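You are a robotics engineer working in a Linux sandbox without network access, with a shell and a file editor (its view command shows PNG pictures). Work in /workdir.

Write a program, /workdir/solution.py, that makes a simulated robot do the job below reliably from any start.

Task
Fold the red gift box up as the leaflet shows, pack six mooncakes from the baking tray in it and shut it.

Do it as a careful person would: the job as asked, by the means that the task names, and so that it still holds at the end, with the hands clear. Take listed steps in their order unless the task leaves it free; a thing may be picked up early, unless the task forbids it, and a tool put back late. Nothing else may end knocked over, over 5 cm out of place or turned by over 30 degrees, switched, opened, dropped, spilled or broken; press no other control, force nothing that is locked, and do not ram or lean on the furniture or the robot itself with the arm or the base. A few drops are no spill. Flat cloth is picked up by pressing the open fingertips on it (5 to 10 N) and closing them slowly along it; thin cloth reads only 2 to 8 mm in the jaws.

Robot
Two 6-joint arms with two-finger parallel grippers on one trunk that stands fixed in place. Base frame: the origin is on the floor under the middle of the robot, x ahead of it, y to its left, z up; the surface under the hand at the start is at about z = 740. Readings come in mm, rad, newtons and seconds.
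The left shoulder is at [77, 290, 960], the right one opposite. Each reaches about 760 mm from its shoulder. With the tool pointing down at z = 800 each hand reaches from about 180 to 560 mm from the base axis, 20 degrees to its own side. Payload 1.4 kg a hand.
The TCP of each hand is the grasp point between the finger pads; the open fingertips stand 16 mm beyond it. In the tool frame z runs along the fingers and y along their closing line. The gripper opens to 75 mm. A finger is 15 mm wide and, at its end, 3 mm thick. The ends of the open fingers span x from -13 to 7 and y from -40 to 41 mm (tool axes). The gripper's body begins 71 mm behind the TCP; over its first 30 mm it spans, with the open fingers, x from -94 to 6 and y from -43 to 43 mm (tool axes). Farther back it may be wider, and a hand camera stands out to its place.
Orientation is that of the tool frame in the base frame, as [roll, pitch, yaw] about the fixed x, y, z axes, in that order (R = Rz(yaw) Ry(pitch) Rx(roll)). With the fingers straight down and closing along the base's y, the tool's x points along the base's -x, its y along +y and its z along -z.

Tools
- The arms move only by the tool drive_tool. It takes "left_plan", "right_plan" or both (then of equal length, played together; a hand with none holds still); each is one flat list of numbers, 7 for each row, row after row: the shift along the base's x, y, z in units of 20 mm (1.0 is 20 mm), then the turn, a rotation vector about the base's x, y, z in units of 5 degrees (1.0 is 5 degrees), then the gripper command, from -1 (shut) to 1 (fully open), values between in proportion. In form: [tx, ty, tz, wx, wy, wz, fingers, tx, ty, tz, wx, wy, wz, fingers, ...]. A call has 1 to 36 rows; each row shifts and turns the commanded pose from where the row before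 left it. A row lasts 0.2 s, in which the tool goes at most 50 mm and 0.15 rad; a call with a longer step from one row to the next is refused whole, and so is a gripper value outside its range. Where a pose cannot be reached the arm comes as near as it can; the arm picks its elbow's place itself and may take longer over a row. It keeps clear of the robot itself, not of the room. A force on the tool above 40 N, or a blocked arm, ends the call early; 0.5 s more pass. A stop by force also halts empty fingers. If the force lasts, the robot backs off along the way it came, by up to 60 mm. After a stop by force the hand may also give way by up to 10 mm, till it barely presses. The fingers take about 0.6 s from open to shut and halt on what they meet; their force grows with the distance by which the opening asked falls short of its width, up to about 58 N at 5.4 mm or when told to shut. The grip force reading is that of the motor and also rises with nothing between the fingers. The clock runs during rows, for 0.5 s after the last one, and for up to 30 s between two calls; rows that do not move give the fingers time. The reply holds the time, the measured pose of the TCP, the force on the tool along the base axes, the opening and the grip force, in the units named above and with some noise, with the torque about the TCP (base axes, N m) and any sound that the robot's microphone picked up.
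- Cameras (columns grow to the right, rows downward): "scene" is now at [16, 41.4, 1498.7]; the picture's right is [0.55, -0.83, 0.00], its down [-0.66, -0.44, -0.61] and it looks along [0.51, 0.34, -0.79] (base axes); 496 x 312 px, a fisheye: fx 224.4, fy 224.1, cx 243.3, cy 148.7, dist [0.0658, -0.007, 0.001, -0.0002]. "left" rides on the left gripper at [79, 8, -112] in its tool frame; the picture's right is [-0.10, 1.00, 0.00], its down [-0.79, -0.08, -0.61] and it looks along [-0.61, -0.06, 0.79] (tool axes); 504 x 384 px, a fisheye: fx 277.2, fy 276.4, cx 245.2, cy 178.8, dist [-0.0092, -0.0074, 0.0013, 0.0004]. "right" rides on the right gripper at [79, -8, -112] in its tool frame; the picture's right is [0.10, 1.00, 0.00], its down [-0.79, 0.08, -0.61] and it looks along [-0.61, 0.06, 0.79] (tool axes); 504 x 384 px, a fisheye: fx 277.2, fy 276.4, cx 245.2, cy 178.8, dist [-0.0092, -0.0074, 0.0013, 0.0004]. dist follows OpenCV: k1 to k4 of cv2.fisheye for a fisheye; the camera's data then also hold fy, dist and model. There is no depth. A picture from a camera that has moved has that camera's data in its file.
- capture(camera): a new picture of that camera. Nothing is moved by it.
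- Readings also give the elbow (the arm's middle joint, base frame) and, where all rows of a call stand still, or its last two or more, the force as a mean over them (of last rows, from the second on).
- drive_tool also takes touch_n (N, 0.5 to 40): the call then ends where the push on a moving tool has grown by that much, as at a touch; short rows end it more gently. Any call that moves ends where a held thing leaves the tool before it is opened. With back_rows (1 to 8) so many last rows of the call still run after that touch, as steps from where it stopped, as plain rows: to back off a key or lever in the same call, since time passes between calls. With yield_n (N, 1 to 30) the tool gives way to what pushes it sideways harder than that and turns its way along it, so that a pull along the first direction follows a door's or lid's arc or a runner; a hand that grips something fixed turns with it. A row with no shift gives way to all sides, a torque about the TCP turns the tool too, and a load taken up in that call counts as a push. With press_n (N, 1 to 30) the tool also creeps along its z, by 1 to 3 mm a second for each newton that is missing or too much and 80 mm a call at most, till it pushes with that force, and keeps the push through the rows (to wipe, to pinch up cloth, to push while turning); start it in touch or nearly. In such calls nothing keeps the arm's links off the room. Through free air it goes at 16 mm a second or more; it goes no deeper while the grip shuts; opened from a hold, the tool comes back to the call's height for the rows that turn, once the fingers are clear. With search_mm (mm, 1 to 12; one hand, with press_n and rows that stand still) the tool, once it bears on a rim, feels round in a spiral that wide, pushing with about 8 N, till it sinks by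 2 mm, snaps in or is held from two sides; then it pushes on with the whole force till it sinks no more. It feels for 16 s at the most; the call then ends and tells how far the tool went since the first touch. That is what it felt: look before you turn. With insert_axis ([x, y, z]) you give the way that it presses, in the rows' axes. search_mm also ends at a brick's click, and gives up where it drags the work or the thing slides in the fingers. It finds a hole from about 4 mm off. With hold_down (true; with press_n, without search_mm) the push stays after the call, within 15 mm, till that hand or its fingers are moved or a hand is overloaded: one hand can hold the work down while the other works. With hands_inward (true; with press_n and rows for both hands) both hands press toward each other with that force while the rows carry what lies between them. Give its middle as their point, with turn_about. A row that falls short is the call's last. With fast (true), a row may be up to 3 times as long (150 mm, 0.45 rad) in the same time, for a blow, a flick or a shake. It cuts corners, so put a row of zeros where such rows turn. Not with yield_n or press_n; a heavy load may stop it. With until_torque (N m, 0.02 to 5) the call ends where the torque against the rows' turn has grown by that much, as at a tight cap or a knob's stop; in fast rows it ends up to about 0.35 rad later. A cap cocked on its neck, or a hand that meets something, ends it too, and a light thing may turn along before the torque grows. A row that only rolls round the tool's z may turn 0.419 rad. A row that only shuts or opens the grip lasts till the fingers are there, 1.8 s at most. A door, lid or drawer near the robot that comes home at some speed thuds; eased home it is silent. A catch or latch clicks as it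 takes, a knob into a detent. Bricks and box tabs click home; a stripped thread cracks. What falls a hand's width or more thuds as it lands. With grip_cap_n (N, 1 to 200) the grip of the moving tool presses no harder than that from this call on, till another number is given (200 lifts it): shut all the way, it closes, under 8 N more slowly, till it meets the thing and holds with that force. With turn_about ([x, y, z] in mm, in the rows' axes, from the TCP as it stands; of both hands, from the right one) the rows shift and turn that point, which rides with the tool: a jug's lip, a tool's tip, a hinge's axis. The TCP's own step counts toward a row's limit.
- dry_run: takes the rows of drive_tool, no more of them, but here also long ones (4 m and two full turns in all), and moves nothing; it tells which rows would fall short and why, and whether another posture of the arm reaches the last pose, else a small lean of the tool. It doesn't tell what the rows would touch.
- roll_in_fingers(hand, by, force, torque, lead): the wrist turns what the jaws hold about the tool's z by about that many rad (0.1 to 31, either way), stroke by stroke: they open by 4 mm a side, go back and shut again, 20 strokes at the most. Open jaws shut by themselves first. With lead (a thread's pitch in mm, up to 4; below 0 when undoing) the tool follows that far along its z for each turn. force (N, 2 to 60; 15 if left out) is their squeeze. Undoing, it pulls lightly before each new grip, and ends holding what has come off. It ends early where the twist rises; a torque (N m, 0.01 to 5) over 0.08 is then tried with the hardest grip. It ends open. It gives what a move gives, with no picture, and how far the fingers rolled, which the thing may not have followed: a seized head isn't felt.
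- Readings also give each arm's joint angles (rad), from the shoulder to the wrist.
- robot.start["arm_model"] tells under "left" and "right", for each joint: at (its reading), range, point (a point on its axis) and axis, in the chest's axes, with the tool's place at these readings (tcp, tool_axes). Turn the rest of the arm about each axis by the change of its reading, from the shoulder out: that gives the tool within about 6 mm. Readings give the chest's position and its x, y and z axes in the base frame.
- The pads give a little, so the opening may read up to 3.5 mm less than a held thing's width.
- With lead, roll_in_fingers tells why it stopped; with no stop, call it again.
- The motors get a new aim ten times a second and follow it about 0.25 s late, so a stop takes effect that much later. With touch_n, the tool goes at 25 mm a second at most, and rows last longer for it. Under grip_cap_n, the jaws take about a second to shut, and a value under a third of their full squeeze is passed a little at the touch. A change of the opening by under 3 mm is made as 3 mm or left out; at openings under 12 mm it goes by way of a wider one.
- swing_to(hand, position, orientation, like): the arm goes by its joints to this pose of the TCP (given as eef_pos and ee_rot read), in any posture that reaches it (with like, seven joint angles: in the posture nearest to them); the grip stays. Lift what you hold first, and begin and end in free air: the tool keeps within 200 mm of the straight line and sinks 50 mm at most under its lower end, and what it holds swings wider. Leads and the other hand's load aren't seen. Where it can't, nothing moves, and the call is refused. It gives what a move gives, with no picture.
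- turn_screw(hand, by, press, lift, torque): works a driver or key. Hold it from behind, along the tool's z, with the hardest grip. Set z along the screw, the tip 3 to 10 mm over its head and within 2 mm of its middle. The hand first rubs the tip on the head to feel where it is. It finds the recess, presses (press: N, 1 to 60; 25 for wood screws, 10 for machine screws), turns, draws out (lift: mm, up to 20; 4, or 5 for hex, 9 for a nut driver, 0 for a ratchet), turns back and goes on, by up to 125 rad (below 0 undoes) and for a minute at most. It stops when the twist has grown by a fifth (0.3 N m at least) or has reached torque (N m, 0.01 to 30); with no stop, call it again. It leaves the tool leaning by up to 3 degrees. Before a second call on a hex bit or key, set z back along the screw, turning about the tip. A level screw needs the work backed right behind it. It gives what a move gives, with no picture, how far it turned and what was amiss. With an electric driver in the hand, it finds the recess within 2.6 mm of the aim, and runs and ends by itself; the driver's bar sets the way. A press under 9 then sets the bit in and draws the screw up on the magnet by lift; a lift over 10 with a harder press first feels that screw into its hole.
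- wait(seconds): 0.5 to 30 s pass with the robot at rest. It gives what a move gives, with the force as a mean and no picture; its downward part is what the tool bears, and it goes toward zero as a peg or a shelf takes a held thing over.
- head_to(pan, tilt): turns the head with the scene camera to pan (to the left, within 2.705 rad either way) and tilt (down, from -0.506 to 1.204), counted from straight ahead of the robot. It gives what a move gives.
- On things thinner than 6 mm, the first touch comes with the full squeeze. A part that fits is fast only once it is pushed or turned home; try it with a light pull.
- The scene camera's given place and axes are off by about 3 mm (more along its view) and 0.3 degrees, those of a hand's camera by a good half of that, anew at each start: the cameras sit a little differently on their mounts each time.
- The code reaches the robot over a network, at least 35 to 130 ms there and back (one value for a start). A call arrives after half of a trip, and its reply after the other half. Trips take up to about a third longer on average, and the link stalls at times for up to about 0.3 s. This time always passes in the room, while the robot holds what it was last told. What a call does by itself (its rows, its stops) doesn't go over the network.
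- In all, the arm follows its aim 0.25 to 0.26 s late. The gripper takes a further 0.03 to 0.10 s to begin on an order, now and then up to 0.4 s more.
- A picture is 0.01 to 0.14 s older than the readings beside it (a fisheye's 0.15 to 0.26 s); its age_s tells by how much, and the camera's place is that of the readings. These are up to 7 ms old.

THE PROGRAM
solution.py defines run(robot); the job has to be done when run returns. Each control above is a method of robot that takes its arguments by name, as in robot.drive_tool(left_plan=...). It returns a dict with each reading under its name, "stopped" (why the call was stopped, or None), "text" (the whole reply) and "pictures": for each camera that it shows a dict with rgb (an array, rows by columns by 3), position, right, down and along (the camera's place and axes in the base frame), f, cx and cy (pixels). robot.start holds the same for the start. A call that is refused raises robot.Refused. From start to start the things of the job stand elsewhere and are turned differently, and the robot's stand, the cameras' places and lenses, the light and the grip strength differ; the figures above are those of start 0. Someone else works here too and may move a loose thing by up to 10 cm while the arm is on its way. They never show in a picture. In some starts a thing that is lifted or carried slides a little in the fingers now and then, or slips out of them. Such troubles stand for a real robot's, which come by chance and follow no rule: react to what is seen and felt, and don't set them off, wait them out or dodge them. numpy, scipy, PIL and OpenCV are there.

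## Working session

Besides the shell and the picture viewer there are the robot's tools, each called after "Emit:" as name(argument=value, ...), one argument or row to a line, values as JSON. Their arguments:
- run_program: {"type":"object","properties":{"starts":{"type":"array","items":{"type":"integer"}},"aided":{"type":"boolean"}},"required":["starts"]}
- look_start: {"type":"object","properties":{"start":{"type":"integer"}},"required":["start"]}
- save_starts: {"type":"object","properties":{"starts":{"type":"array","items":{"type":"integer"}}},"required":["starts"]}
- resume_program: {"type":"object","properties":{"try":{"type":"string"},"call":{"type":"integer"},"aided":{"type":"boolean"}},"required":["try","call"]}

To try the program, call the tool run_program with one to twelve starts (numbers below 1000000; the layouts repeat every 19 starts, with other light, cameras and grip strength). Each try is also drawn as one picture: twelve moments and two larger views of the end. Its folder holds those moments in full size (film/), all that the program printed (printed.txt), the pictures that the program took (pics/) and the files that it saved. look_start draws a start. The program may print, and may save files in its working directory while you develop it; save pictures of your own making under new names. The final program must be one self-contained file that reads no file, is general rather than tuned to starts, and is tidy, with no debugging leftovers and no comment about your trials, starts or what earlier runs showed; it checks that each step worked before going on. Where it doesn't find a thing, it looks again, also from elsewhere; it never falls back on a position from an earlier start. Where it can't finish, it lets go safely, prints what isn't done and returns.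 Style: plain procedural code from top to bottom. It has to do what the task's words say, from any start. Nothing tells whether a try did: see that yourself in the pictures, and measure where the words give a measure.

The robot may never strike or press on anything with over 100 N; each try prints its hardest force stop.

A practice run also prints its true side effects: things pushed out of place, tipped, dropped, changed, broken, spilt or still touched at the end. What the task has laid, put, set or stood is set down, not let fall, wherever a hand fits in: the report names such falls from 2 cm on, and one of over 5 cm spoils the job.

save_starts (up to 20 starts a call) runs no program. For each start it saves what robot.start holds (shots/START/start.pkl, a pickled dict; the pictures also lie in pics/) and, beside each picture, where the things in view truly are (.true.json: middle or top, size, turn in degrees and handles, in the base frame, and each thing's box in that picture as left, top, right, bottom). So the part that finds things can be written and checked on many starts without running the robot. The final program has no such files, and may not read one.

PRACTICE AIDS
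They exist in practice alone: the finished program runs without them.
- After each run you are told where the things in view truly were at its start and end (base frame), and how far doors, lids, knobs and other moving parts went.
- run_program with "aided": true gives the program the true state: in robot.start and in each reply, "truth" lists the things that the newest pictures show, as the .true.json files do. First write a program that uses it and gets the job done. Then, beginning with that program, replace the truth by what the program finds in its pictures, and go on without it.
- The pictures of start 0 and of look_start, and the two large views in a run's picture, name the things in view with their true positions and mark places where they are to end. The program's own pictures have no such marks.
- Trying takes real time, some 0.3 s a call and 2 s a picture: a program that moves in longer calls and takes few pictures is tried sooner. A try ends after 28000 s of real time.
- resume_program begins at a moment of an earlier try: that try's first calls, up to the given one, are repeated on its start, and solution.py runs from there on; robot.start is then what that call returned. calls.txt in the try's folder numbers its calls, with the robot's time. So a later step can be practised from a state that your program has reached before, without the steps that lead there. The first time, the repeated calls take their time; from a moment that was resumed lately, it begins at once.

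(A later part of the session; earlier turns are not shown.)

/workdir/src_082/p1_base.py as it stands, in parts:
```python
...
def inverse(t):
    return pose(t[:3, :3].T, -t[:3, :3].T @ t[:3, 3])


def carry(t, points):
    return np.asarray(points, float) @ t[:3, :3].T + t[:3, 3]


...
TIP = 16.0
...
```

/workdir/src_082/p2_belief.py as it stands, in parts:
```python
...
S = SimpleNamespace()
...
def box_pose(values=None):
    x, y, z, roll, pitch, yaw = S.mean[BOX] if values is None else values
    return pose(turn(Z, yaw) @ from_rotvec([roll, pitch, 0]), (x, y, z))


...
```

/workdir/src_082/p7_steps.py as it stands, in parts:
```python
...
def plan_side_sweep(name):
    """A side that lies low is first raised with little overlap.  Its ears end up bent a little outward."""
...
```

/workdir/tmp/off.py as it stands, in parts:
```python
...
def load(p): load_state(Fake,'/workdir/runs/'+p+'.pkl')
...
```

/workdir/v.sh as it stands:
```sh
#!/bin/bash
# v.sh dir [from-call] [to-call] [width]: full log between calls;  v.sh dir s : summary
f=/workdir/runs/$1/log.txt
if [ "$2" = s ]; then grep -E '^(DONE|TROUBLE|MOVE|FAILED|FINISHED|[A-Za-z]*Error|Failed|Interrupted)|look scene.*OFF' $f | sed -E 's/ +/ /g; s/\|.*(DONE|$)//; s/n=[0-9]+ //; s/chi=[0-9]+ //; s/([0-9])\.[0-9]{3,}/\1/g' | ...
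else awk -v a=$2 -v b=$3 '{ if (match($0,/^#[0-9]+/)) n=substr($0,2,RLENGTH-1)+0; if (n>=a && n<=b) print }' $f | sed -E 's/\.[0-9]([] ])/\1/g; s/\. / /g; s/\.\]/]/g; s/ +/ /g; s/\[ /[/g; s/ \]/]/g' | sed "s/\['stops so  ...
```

```bash
cd /workdir; ./v.sh 082_start3 279 314 175 | grep -v '^ alt' | sed -E 's/box=\[[^]]*\]//' 
```

```text
#279 t=608 l tip [-13 103 14] e [-3 1 -3] [] F [0 1 2] gap 2 53 |  ls=90 rfe=91 
#280 t=609 l tip [-13 103 13] e [-3 2 -4] [90] F [-0 1 5] gap 2 53 |  ls=90 rfe=91 
#281 t=616 r tip [-189 -44 85] e [-1 -1 -2] [] F [1 0 0] gap 13 0 |  ls=90 rfe=91 
#282 look right n=139 ok=0.94 chi=6 mis=-1595 box [378 168 33] err [-3 -0 -0] OFF top=-4/1 | ls=90 rfe=91
#284 t=619 r tip [-175 -17 36] e [-0 0 0] [34, 0, 1] F [-5 -0 1] gap 13 0 |  ls=90 inner=1 top=1 front=33 rfe=91 
#285 t=620 r tip [-154 -15 60] e [3 3 4] [48, 0, 1] F [-4 -1 0] gap 13 0 |  ls=90 inner=2 top=3 front=50 rfe=91 
#286 t=621 r tip [-133 -15 73] e [3 5 3] [62, 0, 1] F [-4 -1 0] gap 13 0 |  ls=90 inner=4 top=5 front=62 rfe=91 
#287 t=622 r tip [-114 -17 81] e [0 6 1] [76, 0, 1] F [-5 -0 -0] gap 13 0 |  ls=90 inner=5 top=6 front=72 rfe=91 
#288 t=624 r tip [-87 -25 86] e [2 8 3] [90, 0, 1] F [-7 -0 -0] gap 13 0 |  ls=90 inner=5 top=6 front=86 rfe=91 rs=86 
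#289 t=624 r tip [-75 -26 84] e [3 8 2] [90, 15, 1] F [-9 -1 1] gap 13 0 |  ls=90 inner=8 top=9 front=91 rfe=93 rs=86 
#290 t=625 r tip [-78 -28 84] e [-1 7 4] [90, 30, 1] F [-4 0 2] gap 26 0 |  ls=90 inner=9 top=11 front=91 rfe=94 rs=86 
#291 t=626 r tip [-80 -28 82] e [-4 7 7] [90, 45, 1] F [-4 1 7] gap 38 0 |  ls=90 inner=12 top=15 front=91 rfe=95 rs=86 
#292 t=627 r tip [-79 -28 82] e [-4 6 7] [90, 45, 1] F [-3 1 6] gap 38 0 |  ls=90 inner=12 top=15 front=91 rfe=96 rs=86 
#293 t=628 r tip [-75 -28 80] e [-0 6 4] [90, 45, 1] F [-2 2 4] gap 38 0 |  ls=90 inner=12 top=23 lfe=97 front=91 rfe=97 rs=86 
#294 t=629 r tip [-68 -27 67] e [7 7 -2] [90, 60, 1] F [-6 -0 5] gap 50 0 |  ls=90 top=54 inner=13 front=91 lfe=99 rfe=98 rs=86 
#295 t=630 r tip [-70 -28 59] e [8 7 -0] [90, 75, 1] F [3 2 4] gap 62 0 |  ls=90 top=66 inner=12 front=91 lfe=96 rfe=96 rs=86 
#296 t=631 r tip [-72 -27 56] e [6 7 4] [90, 90, 1] F [1 2 6] gap 62 0 |  ls=90 top=76 inner=12 front=88 rfe=94 rs=87 
#297 t=632 r tip [-70 -27 51] e [3 7 4] [90, 90, 16] F [-2 -0 6] gap 51 0 |  ls=91 top=93 inner=11 front=84 rfe=93 lfe=97 rs=90 
#298 t=633 r tip [-69 -27 50] e [2 7 4] [90, 90, 16] F [-3 -0 7] gap 51 0 |  ls=91 top=93 inner=11 front=84 rfe=95 lfe=98 rs=90 
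#299 t=634 r tip [-66 -26 50] e [3 8 11] [90, 90, 31] F [-5 -0 9] gap 43 0 |  ls=91 top=94 inner=12 front=83 rfe=92 lfe=96 rs=90 
#300 t=634 r tip [-66 -26 50] e [2 9 11] [90, 90, 31] F [-0 1 10] gap 43 0 |  ls=91 top=93 inner=13 front=83 rfe=92 lfe=96 rs=90 
#301 t=635 r tip [-65 -26 50] e [3 10 11] [90, 90, 31] F [-2 1 14] gap 43 0 |  ls=91 top=92 inner=15 front=84 rfe=93 lfe=96 rs=90 
#302 t=637 r tip [-71 -28 66] e [-0 -0 -0] [90, 70, 1] F [-2 -0 2] gap 59 0 |  ls=91 top=75 inner=4 front=83 rfe=89 rs=86 
#303 t=638 r tip [-71 -27 52] e [-2 0 -0] [90, 90, 1] F [0 -0 4] gap 62 0 |  ls=91 top=95 inner=8 front=82 rfe=90 rs=90 
#304 t=640 r tip [-65 -27 49] e [-0 0 4] [90, 90, 16] F [-3 -1 8] gap 55 0 |  ls=91 top=93 inner=12 front=85 rfe=94 lfe=100 rs=90 
#305 t=640 r tip [-64 -27 49] e [0 1 4] [90, 90, 16] F [1 1 10] gap 55 0 |  ls=92 top=92 inner=12 front=86 rfe=95 lfe=101 rs=90 
#306 t=642 r tip [-61 -25 48] e [2 3 12] [90, 90, 31] F [-0 0 13] gap 47 0 |  ls=92 top=93 inner=13 front=86 rfe=94 lfe=100 rs=91 
#307 t=642 r tip [-61 -25 48] e [4 4 11] [90, 90, 31] F [1 1 15] gap 47 0 |  ls=92 top=92 inner=15 front=86 rfe=94 lfe=100 rs=91 
#308 t=643 r tip [-62 -26 47] e [5 5 10] [90, 90, 31] F [0 1 14] gap 47 0 |  ls=92 top=92 inner=15 front=86 rfe=94 lfe=99 rs=91 
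#309 t=645 r tip [-68 -28 64] e [-1 -0 -4] [90, 70, 1] F [-5 -3 2] gap 58 0 |  ls=91 top=79 inner=6 front=81 rfe=89 rs=86 
#310 t=646 r tip [-68 -27 52] e [-3 0 -1] [90, 90, 1] F [1 1 5] gap 61 0 |  ls=91 top=94 inner=10 front=81 rfe=90 rs=90 
#311 t=647 r tip [-63 -26 48] e [-1 1 4] [90, 90, 16] F [-7 -2 8] gap 58 0 |  ls=92 top=92 inner=13 front=86 rfe=95 lfe=101 rs=90 
#312 t=648 r tip [-59 -26 47] e [1 2 12] [90, 90, 31] F [-5 -1 10] gap 50 0 |  ls=92 top=92 inner=13 front=86 rfe=95 lfe=101 rs=91 
#313 t=649 r tip [-59 -26 46] e [3 3 11] [90, 90, 31] F [1 0 14] gap 50 0 |  ls=92 top=91 inner=16 front=86 rfe=95 lfe=100 rs=91 
#314 t=650 r tip [-60 -25 46] e [4 5 11] [90, 90, 31] F [2 1 16] gap 50 0 |  ls=92 top=90 inner=18 front=86 rfe=95 lfe=100 rs=91 
TROUBLE a stroke was cut short
```

```bash
cd /workdir; f() { ./v.sh "$@" | grep -v '^ alt' | sed -E 's/box=\[[^]]*\]//; s/ t=[0-9]+//; s/ \[[0-9, ]+\] F/ F/' ; }; f 082_start3 432 442 150; echo; f 082_start3 451 458 150; echo;  f 082_start3 477 484 150; echo; f 082_start9 312 322 150
```

```text
#432 r tip [-75 -30 5] e [-7 -2 -4] F [-1 -0 13] gap 21 0 |  ls=90 front=90 inner=109 rfe=90 
#433 r tip [-77 -30 60] e [-4 -2 -7] F [-2 -1 -1] gap 24 0 |  ls=90 top=70 inner=109 front=90
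#434 r tip [-76 -30 61] e [-3 -2 -6] F [-0 0 -1] gap 4 0 |  ls=90 top=70 inner=108 front=90 r
#435 r tip [-77 -26 55] e [-4 1 1] F [3 1 23] gap 4 0 |  ls=90 top=70 inner=108 front=90 rfe=
wait  ls=90 top=70 inner=108 front=90 rfe=90 lfe=90 rs=89
#437 r tip [-78 -30 77] e [-5 -2 -7] F [0 -0 -0] gap 4 0 |  ls=90 top=70 inner=108 front=90 r
#438 l tip [14 102 99] e [0 -0 -3] [] F [-1 0 -1] gap 50 0 |  top=70 inner=108 front=90 rfe=90 ls=90 rs=89 lfe=90 
#440 r tip [-342 -337 241] e [-1 2 -2] [] F [2 -1 1] gap 74 0 |  ls=90 top=70 inner=108 front=90 rbe=88 
#441 l tip [58 274 244] e [0 2 -1] [] F [-0 -0 -0] gap 74 0 |  ls=90 top=70 inner=108 
#442 look scene n=383 ok=1.00 chi=1 mis=7324 box [387 151 34] err [-4 -2 -0] OFF top=84/70 inner=96/108 | ls=90 top=70 inner=108
#439 look right n=119 ok=0.90 chi=6 mis=-825 box [386 151 34] err [-4 -2 -0] OFF top=91/70 inner=103/108 rfe=85/90 | front=90 rfe=90 rs=89
UNSEEN {'left front ear': np.float64(3.25)}

#452 l tip [-74 56 8] e [-1 1 -1] F [-0 0 1] gap 39 0 |  front=90 inner=108 top=70 ls=90 rs=8
#453 l tip [-75 57 7] e [-2 2 -2] F [0 1 1] gap 8 52 |  front=90 inner=110 top=70 ls=90 rs=88
#454 l tip [-72 58 7] e [-1 2 -2] F [-0 -0 1] gap 22 0 |  front=90 inner=108 top=70 ls=90 rs=
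#455 l tip [-73 56 65] e [-0 1 -2] F [-0 0 -2] gap 26 0 |  top=70 inner=108 front=90 ls=90 rs
#456 l tip [-73 55 66] e [0 0 -1] F [0 -1 -0] gap 4 0 |  top=70 inner=108 front=90 ls=90 rs=8
#457 l tip [-74 54 54] e [-1 -0 0] F [0 1 24] gap 4 0 |  top=70 inner=108 front=90 ls=90 rs=8
wait  top=70 inner=108 front=90 ls=90 rs=88 rbe=88

#477 l tip [-73 41 100] e [-0 1 0] [] F [-0 -1 1] gap 39 0 |  rfe=90 rs=88 rbe=88 
#478 look left n=168 ok=0.82 chi=4 mis=-1418 box [368 136 33] err [-3 -2 -0] OFF top=88/75 inner=100/104 rfe=85/90 | rfe=90 rs=88 rbe=88
#480 l tip [-73 41 8] e [-0 1 -1] F [0 -0 1] gap 39 0 |  front=90 inner=104 top=75 ls=88 rfe=
#481 l tip [-74 42 7] e [-1 2 -2] F [0 -0 3] gap 8 52 |  front=90 inner=104 top=76 ls=89 rfe=
#482 l tip [-73 42 6] e [-1 1 -3] F [0 -0 0] gap 22 0 |  front=90 inner=103 top=76 ls=89 rfe=
#483 l tip [-72 39 65] e [0 -0 -2] F [0 -0 -1] gap 26 0 |  top=76 inner=103 front=90 ls=89 rf
#484 l tip [-72 39 65] e [0 -0 -2] F [-0 0 -0] gap 4 0 |  top=76 inner=103 front=90 ls=89 rfe
HEARD 485 click, click

#312 r tip [-68 -28 47] e [-3 -0 3] F [-4 -1 8] gap 55 0 |  top=90 inner=19 ls=90 front=82 rfe=92 lfe=92 rs=9
#313 r tip [-60 -28 43] e [1 -0 7] F [-2 -2 7] gap 47 0 |  top=88 inner=21 ls=91 front=88 rfe=98 rs=91 lfe=98
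#314 r tip [-61 -26 38] e [2 0 2] F [4 2 10] gap 47 0 |  top=83 inner=34 ls=92 front=90 rfe=95 lfe=100 rs=89 
#315 r tip [-63 -27 33] e [1 0 -2] F [0 0 6] gap 27 1 |  top=98 inner=39 ls=90 front=90 rfe=91 lfe=91 rs=90 
#316 r tip [-63 -28 4] e [2 -0 -5] F [3 1 12] gap 27 2 |  inner=61 front=89 ls=90 top=97 rfe=
#317 r tip [-70 -30 4] e [-4 -2 -5] F [-3 -1 13] gap 8 51 |  front=90 inner=108 ls=90 top=72 
#318 r tip [-79 -30 4] e [-11 -2 -5] F [-0 1 12] gap 22 0 |  front=90 inner=106 ls=90 top=74 
#319 r tip [-77 -27 63] e [-4 0 -5] F [-1 -2 -1] gap 25 0 |  ls=90 top=77 inner=102 front=90 r
#320 r tip [-77 -27 63] e [-4 1 -4] F [1 1 -0] gap 4 0 |  ls=90 top=77 inner=102 front=90 rfe=
HEARD 321 click, click
#321 r tip [-74 -25 55] e [-1 2 1] F [-0 0 21] gap 4 0 |  top=88 ls=90 inner=91 front=90 rfe=9
wait  top=90 ls=90 front=90 inner=90 rfe=90 lfe=90 rs=89
```

```bash
cd /workdir; cat > f.sh <<'EOF'
#!/bin/bash
# f.sh dir from to [width] [keep-regex]
/workdir/v.sh $1 $2 $3 400 | grep -v '^ alt' | sed -E 's/box=\[[^]]*\]//; s/ t=[0-9]+//; s/ gap 0 [0-9]+//; s/ tip / /; s/ +/ /g' | python3 -c "
import sys,re
k='${5:-.}'
for l in sys.stdin:
    a,b,c=l.rstrip().partition('|')
    if l.startswith('wait'): a,b,c='wait','|',l[4:]
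    print((a+b+' '.join(w for w in c.split() if re.match(k,w)))[:${4:-150}])"
EOF
chmod +x f.sh; ./f.sh 082_start3 98 124 150 '(rs|rfe|rbe)='; echo; ./f.sh 082_start7 109 130 150 '(rs|rfe|rbe)='
```

```text
#99 l [-42 248 242] e [-1 0 -0] [] F [-0 0 -1] gap 74 0 |rs=12
#100 r [-122 -479 244] e [0 -1 1] [] F [3 -0 1] gap 74 0 |
#101 look scene n=219 ok=1.00 chi=0 mis=7082 box [355 168 7] err [-2 -1 -0] |
#98 look left n=165 ok=1.00 chi=9 mis=1408 box [355 167 7] err [-2 -2 -0] |rs=12
DONE folding the left side up call 101 t 244 |
===== folding the right side up
PLAN 0 sweep r (0, -151) z[-0 0 -1]x[-1 0 -0] hold ((0, 66),) z[0 0 -1]x[-1 0 0]
#102 l [-2 66 98] e [-2 0 -1] [] F [0 0 2] |rs=12
#103 look left n=116 ok=0.99 chi=0 mis=552 box [355 167 7] err [-2 -2 -0] |rs=12
#105 l [-2 65 4] e [-2 -0 1] [] F [1 3 26] |rs=12
#106 r [-0 -167 85] e [-0 -3 4] [] F [-3 -1 -0] |rs=12
#107 look right n=74 ok=0.88 chi=1 mis=650 box [355 168 7] err [-2 -0 -0] |rs=12
#109 r [-1 -163 1] e [-1 0 0] [-12, -12, 12] F [-1 -0 2] |rs=12 rbe=0 rfe=1
#110 r [-4 -148 -0] e [-4 0 -1] [-12, -12, 12] F [1 -0 0] |rs=12 rfe=1 rbe=0
#111 r [-3 -145 9] e [-3 -0 -1] [-12, -12, 25] F [3 -0 -2] |rs=24 rfe=1 rbe=0
#112 r [-2 -144 16] e [-4 -4 -4] [-12, -12, 39] F [1 -2 -3] |rs=34 rfe=1 rbe=0
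#113 r [-2 -141 20] e [-6 -1 -1] [-12, -12, 39] F [-2 -5 -4] |rs=40 rfe=1 rbe=0
#114 r [-1 -134 28] e [-6 -2 -2] [-12, -12, 52] F [0 -1 -4] |rs=52 rfe=1 rbe=0
#115 r [-2 -120 35] e [-8 2 -0] [-12, -12, 65] F [-8 -7 -1] |rs=70 rfe=1 rbe=0
#116 r [-2 -159 7] e [-2 1 -0] [-12, -12, 29] F [-0 0 0] |rs=33 rfe=1 rbe=0
#117 r [4 -145 11] e [4 2 3] [-12, -12, 29] F [-3 -4 1] |rs=33 rbe=0 rfe=1
#118 r [5 -133 26] e [-2 7 5] [-12, -12, 45] F [-0 -3 1] |rs=56 rbe=0 rfe=1
#119 r [5 -127 29] e [1 2 2] [-12, -12, 60] F [-3 -5 1] |rs=64 rbe=0 rfe=1
#120 r [5 -120 33] e [4 -2 1] [-12, -12, 76] F [-2 -6 -0] |rs=73 rbe=0 rfe=1
#121 r [5 -104 35] e [7 0 1] [-12, -12, 92] F [-3 -7 0] |rs=93 rbe=0 rfe=1
#122 r [4 -96 35] e [10 -1 0] [-12, -12, 108] F [-4 -7 0] |rs=105 rbe=0 rfe=1
#123 r [1 -86 32] e [10 -0 0] [-12, -12, 124] F [0 -3 1] |rs=121 rbe=0 rfe=1
#124 r [1 -79 26] e [10 -1 0] [-12, -12, 139] F [-3 -8 3] |rs=135 rbe=-1 rfe=-1

#110 l [21 202 239] e [0 0 -2] [] F [-0 -0 -0] gap 75 0 |
#111 r [-468 -342 241] e [-2 0 -1] [] F [1 -0 0] gap 75 0 |
#112 look scene n=302 ok=0.99 chi=1 mis=4123 box [403 249 43] err [-5 8 0] |
#109 look left n=206 ok=1.00 chi=4 mis=-1050 box [402 249 43] err [-5 8 0] |
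DONE folding the left side up call 112 t 294 |rs=12
===== folding the right side up
PLAN 0 sweep r (0, -151) z[0 0 -0]x[0 -1 -0] hold ((0, 66),) z[0 0 -1]x[-1 0 0]
#113 l [-2 62 98] e [-2 -3 -1] [] F [0 0 1] |
#114 look left n=119 ok=1.00 chi=5 mis=2724 box [402 249 43] err [-5 8 0] |
#116 l [-0 65 0] e [-0 -0 -2] [] F [-0 3 25] |
#117 r [3 -202 83] e [-0 -4 1] [] F [-6 0 -0] |
#118 look right n=212 ok=0.86 chi=2 mis=-1425 box [403 248 43] err [-4 7 0] |
#120 r [3 -197 4] e [0 1 2] [-12, -12, 10] F [0 -0 -0] |rs=12 rfe=0 rbe=0
#121 r [2 -154 2] e [-2 14 -1] [-12, -12, 10] F [8 -0 -1] |rs=12 rfe=0 rbe=0
#122 r [6 -154 9] e [1 1 5] [-12, -12, 24] F [8 -3 -2] |rs=19 rfe=0 rbe=0
#123 r [5 -152 14] e [2 -3 0] [-12, -12, 38] F [4 -3 -2] |rs=25 rfe=0 rbe=0
#124 r [4 -119 29] e [1 25 4] [-12, -12, 51] F [2 1 -0] |rs=16 rfe=0 rbe=0
#125 r [2 -126 28] e [-0 20 0] [-12, -12, 51] F [-8 -0 1] |rs=16 rfe=0 rbe=0
#126 r [1 -129 32] e [-2 9 -5] [-12, -12, 65] F [-2 0 -0] |rs=16 rfe=0 rbe=0
#127 r [5 -178 2] e [-1 2 0] [-12, -12, 29] F [-6 0 0] |rs=16 rfe=0 rbe=0
#128 r [9 -161 3] e [2 7 1] [-12, -12, 29] F [7 -1 -1] |rs=16 rbe=0 rfe=0
#129 r [8 -155 19] e [-0 0 -2] [-12, -12, 45] F [10 -0 -1] |rs=16 rbe=0 rfe=0
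#130 r [8 -134 26] e [0 9 -1] [-12, -12, 60] F [-0 0 -0] |rs=16 rbe=0 rfe=0
```

```bash
cd /workdir; ./f.sh 082_start1 397 419 150 '(front|top|inner|rs|ls|rfe|lfe)='; echo; ./f.sh 082_start13 358 381 150 '(front|top|inner|rs|ls|rfe|lfe|rbe)=' | sed -n '1,9p;22,30p'
```

```text
#397 l [-11 101 14] e [-1 0 -3] [90] F [1 -0 7] gap 2 60 |ls=90
#398 r [-113 -62 121] e [0 0 2] [] F [-3 -0 -1] gap 61 0 |ls=90 rs=86
#399 look right n=153 ok=0.97 chi=3 mis=-463 box [367 240 39] err [1 1 0] OFF inner=59/64 |ls=90 rfe=88
#401 r [-112 -31 55] e [-1 -3 -1] [52, 57, 59] F [-8 -1 4] gap 61 0 |ls=90 top=54 inner=64 front=52 rfe=89 rs=87
#402 r [-111 -32 55] e [-13 -4 -0] [65, 57, 59] F [-8 -0 7] gap 61 0 |ls=90 top=58 inner=64 front=53 rfe=90 rs=90
#403 r [-111 -31 57] e [-22 -6 1] [65, 57, 59] F [-9 -1 9] gap 61 0 |ls=90 top=58 inner=64 front=53 rfe=91 rs=90
#404 r [-111 -32 57] e [-26 -5 1] [65, 57, 59] F [-12 -2 10] gap 61 0 |ls=90 top=58 inner=64 front=53 rfe=92 lfe=91 rs=90
#405 r [-111 -31 59] e [-38 -4 7] [77, 57, 59] F [-0 -0 13] gap 61 0 |ls=90 top=58 inner=64 front=53 rfe=93 lfe=92 rs=90
#406 r [-111 -30 60] e [-38 -4 13] [77, 57, 59] F [0 -1 16] gap 61 0 |ls=90 top=58 inner=64 front=53 rfe=93 lfe=92 rs=90
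#407 r [-111 -30 59] e [-38 -4 14] [77, 57, 59] F [-11 -2 14] gap 61 0 |ls=90 top=58 inner=64 front=54 lfe=93 rfe=94 rs=90
#408 r [-114 -31 58] e [-51 -4 19] [90, 57, 59] F [1 -1 18] gap 61 0 |ls=90 top=58 inner=64 front=54 lfe=93 rfe=94 rs=90
#409 r [-109 -30 62] e [-47 -3 25] [90, 57, 59] F [-0 -1 17] gap 60 0 |ls=90 top=58 inner=64 front=54 lfe=94 rfe=95 rs=90
#410 r [-110 -29 61] e [-48 -2 24] [90, 57, 59] F [-9 -3 18] gap 61 0 |ls=90 top=58 inner=64 front=54 lfe=94 rfe=95 rs=90
#411 r [-110 -28 61] e [-44 -1 35] [90, 75, 59] F [-10 -4 17] gap 61 0 |ls=90 top=58 inner=64 front=54 lfe=94 rfe=95 rs=90
#412 r [-111 -28 61] e [-45 -1 34] [90, 75, 59] F [-1 -3 18] gap 60 0 |ls=90 top=58 inner=64 front=54 lfe=95 rfe=96 rs=90
#413 r [-111 -28 61] e [-45 -1 34] [90, 75, 59] F [-11 -4 14] gap 61 0 |ls=90 top=58 inner=64 front=54 lfe=95 rfe=97 rs=90
#414 r [-111 -27 60] e [-40 -1 41] [90, 90, 59] F [0 -3 19] gap 61 0 |ls=90 top=58 inner=64 front=54 lfe=96 rfe=97 rs=90
#415 r [-111 -27 60] e [-40 -0 41] [90, 90, 59] F [-4 -3 18] gap 61 0 |ls=90 top=58 inner=63 front=54 lfe=96 rfe=98 rs=90
#416 r [-111 -27 60] e [-40 -1 41] [90, 90, 59] F [-9 -4 18] gap 61 0 |ls=90 top=58 inner=63 lfe=97 front=54 rfe=98 rs=90
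#417 r [-89 -27 41] e [-28 -1 26] [90, 90, 74] F [-5 -1 6] gap 28 0 |ls=90 inner=63 top=57 front=62 rfe=129 lfe=98 rs=92
#418 r [-67 -23 55] e [-6 3 30] [90, 90, 74] F [-2 -1 11] gap 28 1 |ls=90 inner=59 top=60 front=63 rfe=128 lfe=93 rs=92
#419 r [-57 -21 68] e [7 7 44] [90, 90, 74] F [0 -1 10] gap 28 1 |ls=90 inner=59 top=61 rfe=110 front=62 rs=90
TROUBLE a stroke was cut short

#359 r [-177 -18 34] e [-1 -1 1] [33, 0, 1] F [-5 -1 -0] gap 13 0 |ls=90 inner=1 top=1 front=31 rfe=88
#360 r [-158 -17 57] e [0 0 2] [47, 0, 1] F [-2 -0 -1] gap 13 0 |ls=90 inner=2 top=3 front=47 rfe=88
#361 r [-136 -18 71] e [1 1 1] [61, 0, 1] F [-5 -0 -0] gap 13 0 |ls=90 inner=4 top=5 front=60 rfe=88
#362 r [-114 -18 79] e [0 2 -0] [76, 0, 1] F [-5 -0 -1] gap 13 0 |ls=90 inner=5 top=6 front=72 rfe=88
#363 r [-84 -24 85] e [4 5 1] [90, 0, 1] F [-5 0 -0] gap 13 0 |ls=90 inner=5 top=6 front=88 rfe=89 rs=84
#364 r [-76 -25 84] e [1 6 0] [90, 15, 1] F [-10 0 -0] gap 13 0 |ls=90 inner=8 top=10 front=91 rfe=92 rs=84
#365 r [-79 -26 83] e [-4 7 2] [90, 30, 1] F [-8 -0 1] gap 27 0 |ls=90 inner=10 top=12 lfe=94 front=91 rfe=92 rs=84
#366 r [-79 -26 83] e [-3 8 2] [90, 30, 1] F [-7 1 1] gap 27 0 |ls=90 inner=10 top=13 lfe=96 front=91 rfe=93 rs=84
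#367 r [-80 -26 82] e [-6 8 4] [90, 45, 1] F [-5 2 4] gap 38 0 |ls=90 inner=12 top=18 lfe=105 front=91 rfe=98 rs=83
#380 r [-58 -26 29] e [-0 1 -6] [90, 90, 31] F [-0 0 5] gap 47 0 |ls=90 top=97 inner=33 front=89 rfe=91 lfe=90 rs=90
#381 r [-61 -27 28] e 0 F [0 -0 0] gap 26 4 stopped in row 3 (right hand): the held thing left the tool; the commanded pose is now the measured one |l
TROUBLE a stroke was cut short
```

```bash
cd /workdir; grep PLAN runs/082_start7/log.txt | sed -n '6,12p' | cut -c1-130;  grep -h 'PLAN.*sweep . (0, .*151\|PLAN.*sweep . (.45, .*151' runs/082_start{3,1,13,9}/log.txt | cut -c1-130; ls runs/082_start7/state* | tr '\n' ' ' | sed 's/runs.082_start7.//g'; cat > tmp/t6.py <<'EOF'
exec(open('/workdir/tmp/off.py').read())
for st in ('082_start7/state_112','082_start3/state_101'):
    load(st); S.setbacks=0
    p=plan_side_sweep('right'); hand,stroke,hold,_=p.make.args
    print(round(p.cost),hand,stroke.args[1])
    B=box_pose()[:3,:3].T
    for w in stroke()[3:20]: print('  ',round(w.angles['right side']),B@w.tool[:3,2],B@w.tool[:3,0],carry(inverse(box_pose())@w.tool,TIP*Z).round(),B@w.push,np.round(w.cost,1))
EOF
OMP_NUM_THREADS=1 python3 tmp/t6.py | sed -E 's/ +/ /g' | sed -n '1,14p;19,26p;33,37p'
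```

```text
PLAN    0 sweep l (0, 151) z[-0.  -0.2 -1. ]x[ 0.5  0.9 -0.2] hold ((-42, -66),) z[ 0.3  0.3 -0.9]x[-0.1  0.9  0.3]
PLAN    0 sweep r (0, -151) z[ 0.4  0.2 -0.9]x[ 0.2 -1.  -0.2] hold ((0, 66),) z[ 0.  0. -1.]x[-1.  0.  0.]
PLAN    0 sweep r (0, -151) z[ 0.4  0.2 -0.9]x[ 0.2 -1.  -0.2] hold ((0, 66),) z[ 0.  0. -1.]x[-1.  0.  0.]
PLAN    0 sweep r (0, -151) z[ 0.4  0.2 -0.9]x[ 0.2 -1.  -0.2] hold ((0, 66),) z[ 0.  0. -1.]x[-1.  0.  0.]
PLAN    0 sweep r (0, -151) z[ 0.4  0.3 -0.9]x[ 0.2 -1.  -0.2] hold ((0, 66),) z[ 0.  0. -1.]x[-1.  0.  0.]
PLAN    0 sweep r (0, -151) z[ 0.4  0.3 -0.9]x[ 0.2 -1.  -0.2] hold ((0, 66),) z[ 0.  0. -1.]x[-1.  0.  0.]
PLAN    0 sweep l (123, 143) z[ 0.3  0.4 -0.9]x[-0.9  0.1 -0.3] hold ((0, -66),) z[ 0.6  0.  -0.8]x[-0.8  0.  -0.6]
PLAN    0 sweep l (0, 151) z[ 0.  -0.2 -1. ]x[-0.9  0.3 -0.1] hold ((0, -66),) z[ 0.   0.2 -1. ]x[-1.  0.  0.]
PLAN    0 sweep r (0, -151) z[-0.   0.2 -1. ]x[-1.  0. -0.] hold ((0, 66),) z[ 0.  0. -1.]x[-1.  0.  0.]
PLAN    0 sweep l (0, 151) z[-0.  -0.2 -1. ]x[-0.9 -0.3  0.1] hold ((-42, -66),) z[ 0.3  0.3 -0.9]x[ 0.1 -0.9 -0.3]
PLAN    0 sweep r (0, -151) z[ 0.5  0.1 -0.9]x[-0.8  0.4 -0.4] hold ((0, 66),) z[ 0.  0. -1.]x[-1.  0.  0.]
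PLAN    0 sweep l (0, 151) z[ 0.  -0.2 -1. ]x[-0.8 -0.6  0.1] hold ((0, -66),) z[ 0.3  0.3 -0.9]x[ 0.1 -0.9 -0.3]
PLAN    0 sweep r (0, -151) z[ 0.3  0.2 -0.9]x[ 0.2 -1.  -0.1] hold ((0, 66),) z[ 0.  -0.2 -1. ]x[-1. -0. -0.]
PLAN    0 sweep l (0, 151) z[-0.3  0.2 -0.9]x[-0.9 -0.4  0.2] hold ((-42, -66),) z[ 0.2  0.  -1. ]x[-0.7  0.7 -0.2]
PLAN    0 sweep r (0, -151) z[ 0.5 -0.1 -0.9]x[-0.4  0.9 -0.3] hold ((42, 66),) z[-0.2 -0.2 -1. ]x[-0.7  0.7 -0. ]
state_112.pkl state_19.pkl state_295.pkl state_322.pkl state_383.pkl state_414.pkl state_43.pkl state_445.pkl state_456.pkl state_572.pkl state_615.pkl state_640.pkl state_660.pkl state_73.pkl 12 right (0, -151.2)
 11 [ 0.4 0.2 -0.9] [ 0.2 -1. -0.2] [ 4. -199. 2.] [0. 0. 0.] 0.0
 11 [ 0.5 0.5 -0.8] [ 0.3 -0.9 -0.4] [ 5. -169. 3.] [-0. 1.5 0. ] 6.7
 24 [ 0.5 0.5 -0.8] [ 0.3 -0.9 -0.4] [ 5. -156. 5.] [-0. 2.8 2.3] 6.9
 38 [ 0.5 0.5 -0.8] [ 0.3 -0.9 -0.4] [ 5. -150. 15.] [-0. 2.8 2. ] 2.6
 51 [ 0.4 0.2 -0.9] [ 0.2 -1. -0.2] [ 4. -146. 26.] [-0. 3.2 1.3] 2.8
 65 [ 0.4 0.2 -0.9] [ 0.2 -1. -0.2] [ 4. -136. 33.] [-0. 3.1 1. ] 0.4
 47 [ 0.4 0.2 -0.9] [ 0.2 -1. -0.2] [ 4. -149. 24.] [0. 0. 0.] 0.0
 29 [ 0.4 0.2 -0.9] [ 0.2 -1. -0.2] [ 4. -177. 8.] [0. 0. 0.] 0.0
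 29 [ 0.4 0.2 -0.9] [ 0.2 -1. -0.2] [ 7. -181. 2.] [0. 0. 0.] 0.0
 29 [ 0.4 0.2 -0.9] [ 0.2 -1. -0.2] [ 7. -168. 2.] [0. 1.8 0. ] 5.7
 45 [ 0.4 0.2 -0.9] [ 0.2 -1. -0.2] [ 7. -154. 15.] [-0. 3.2 1.4] 4.7
 60 [ 0.4 0.2 -0.9] [ 0.2 -1. -0.2] [ 7. -143. 24.] [0. 3.1 1.1] 1.0
 76 [ 0.4 0.2 -0.9] [ 0.2 -1. -0.2] [ -0. -130. 30.] [-0. 4.5 1.1] 0.0
2 right (0, -151.2)
 12 [-0. 0.2 -1. ] [-1. 0. -0.] [ -0. -164. 1.] [0. 0. 0.] 0.0
 12 [-0. 0.3 -0.9] [-1. 0. -0.] [ -0. -149. 1.] [0. 1.9 0. ] 9.8
 25 [-0. 0.3 -0.9] [-1. 0. -0.] [ -0. -145. 11.] [-0. 3.4 2.1] 11.4
 38 [-0. 0.3 -0.9] [-1. 0. -0.] [ -0. -139. 21.] [-0. 3.2 1.7] 5.6
 52 [-0. 0.3 -0.9] [-1. 0. -0.] [ -0. -132. 29.] [-0. 3.1 1.4] 1.8
 65 [-0. 0.3 -0.9] [-1. 0. -0.] [ -0. -123. 35.] [0. 3. 1.2] 0.1
 47 [-0. 0.3 -0.9] [-1. 0. -0.] [ -0. -135. 27.] [0. 0. 0.] 0.0
 92 [-0. 0.2 -1. ] [-0.9 0.3 0.1] [ 0. -105. 36.] [-0. 4.7 -0.2] 0.0
 108 [-0. 0.2 -1. ] [-0.9 0.3 0.1] [ -0. -95. 36.] [-0. 4.4 -1.4] 0.0
 124 [-0. 0.2 -1. ] [-0.9 0.3 0.1] [ -0. -85. 32.] [ 0. 3.9 -2.6] 0.0
 139 [-0. 0.2 -1. ] [-0.9 0.3 0.1] [ -0. -77. 26.] [ 0. 3. -3.5] 0.0
```

```bash
cd /workdir/src; wc -l *.py; ls /workdir; ls /workdir/runs | tail -8; cat build.sh
```

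```text
    77 dev.py
   245 p1_base.py
   132 p2_belief.py
   143 p3_move.py
   463 p4_vision.py
   287 p5_plan.py
   467 p6_strokes.py
   392 p7_steps.py
   248 p8_top.py
  2454 total
__pycache__
f.sh
last.sh
pics
runs
s.sh
shots
solution.py
src
src_080
src_082
src_before_pipeline
src_ctx_a
start0
sum.sh
tmp
v.sh
080_start7
081_start7
082_start1
082_start13
082_start2
082_start3
082_start7
082_start9
#!/bin/bash
cd /workdir/src; cat p1_base.py p2_belief.py p3_move.py p4_vision.py $( ls p[5-8]_*.py 2>/dev/null ) dev.py "$@" > ../solution.py; python3 -m py_compile ../solution.py
```

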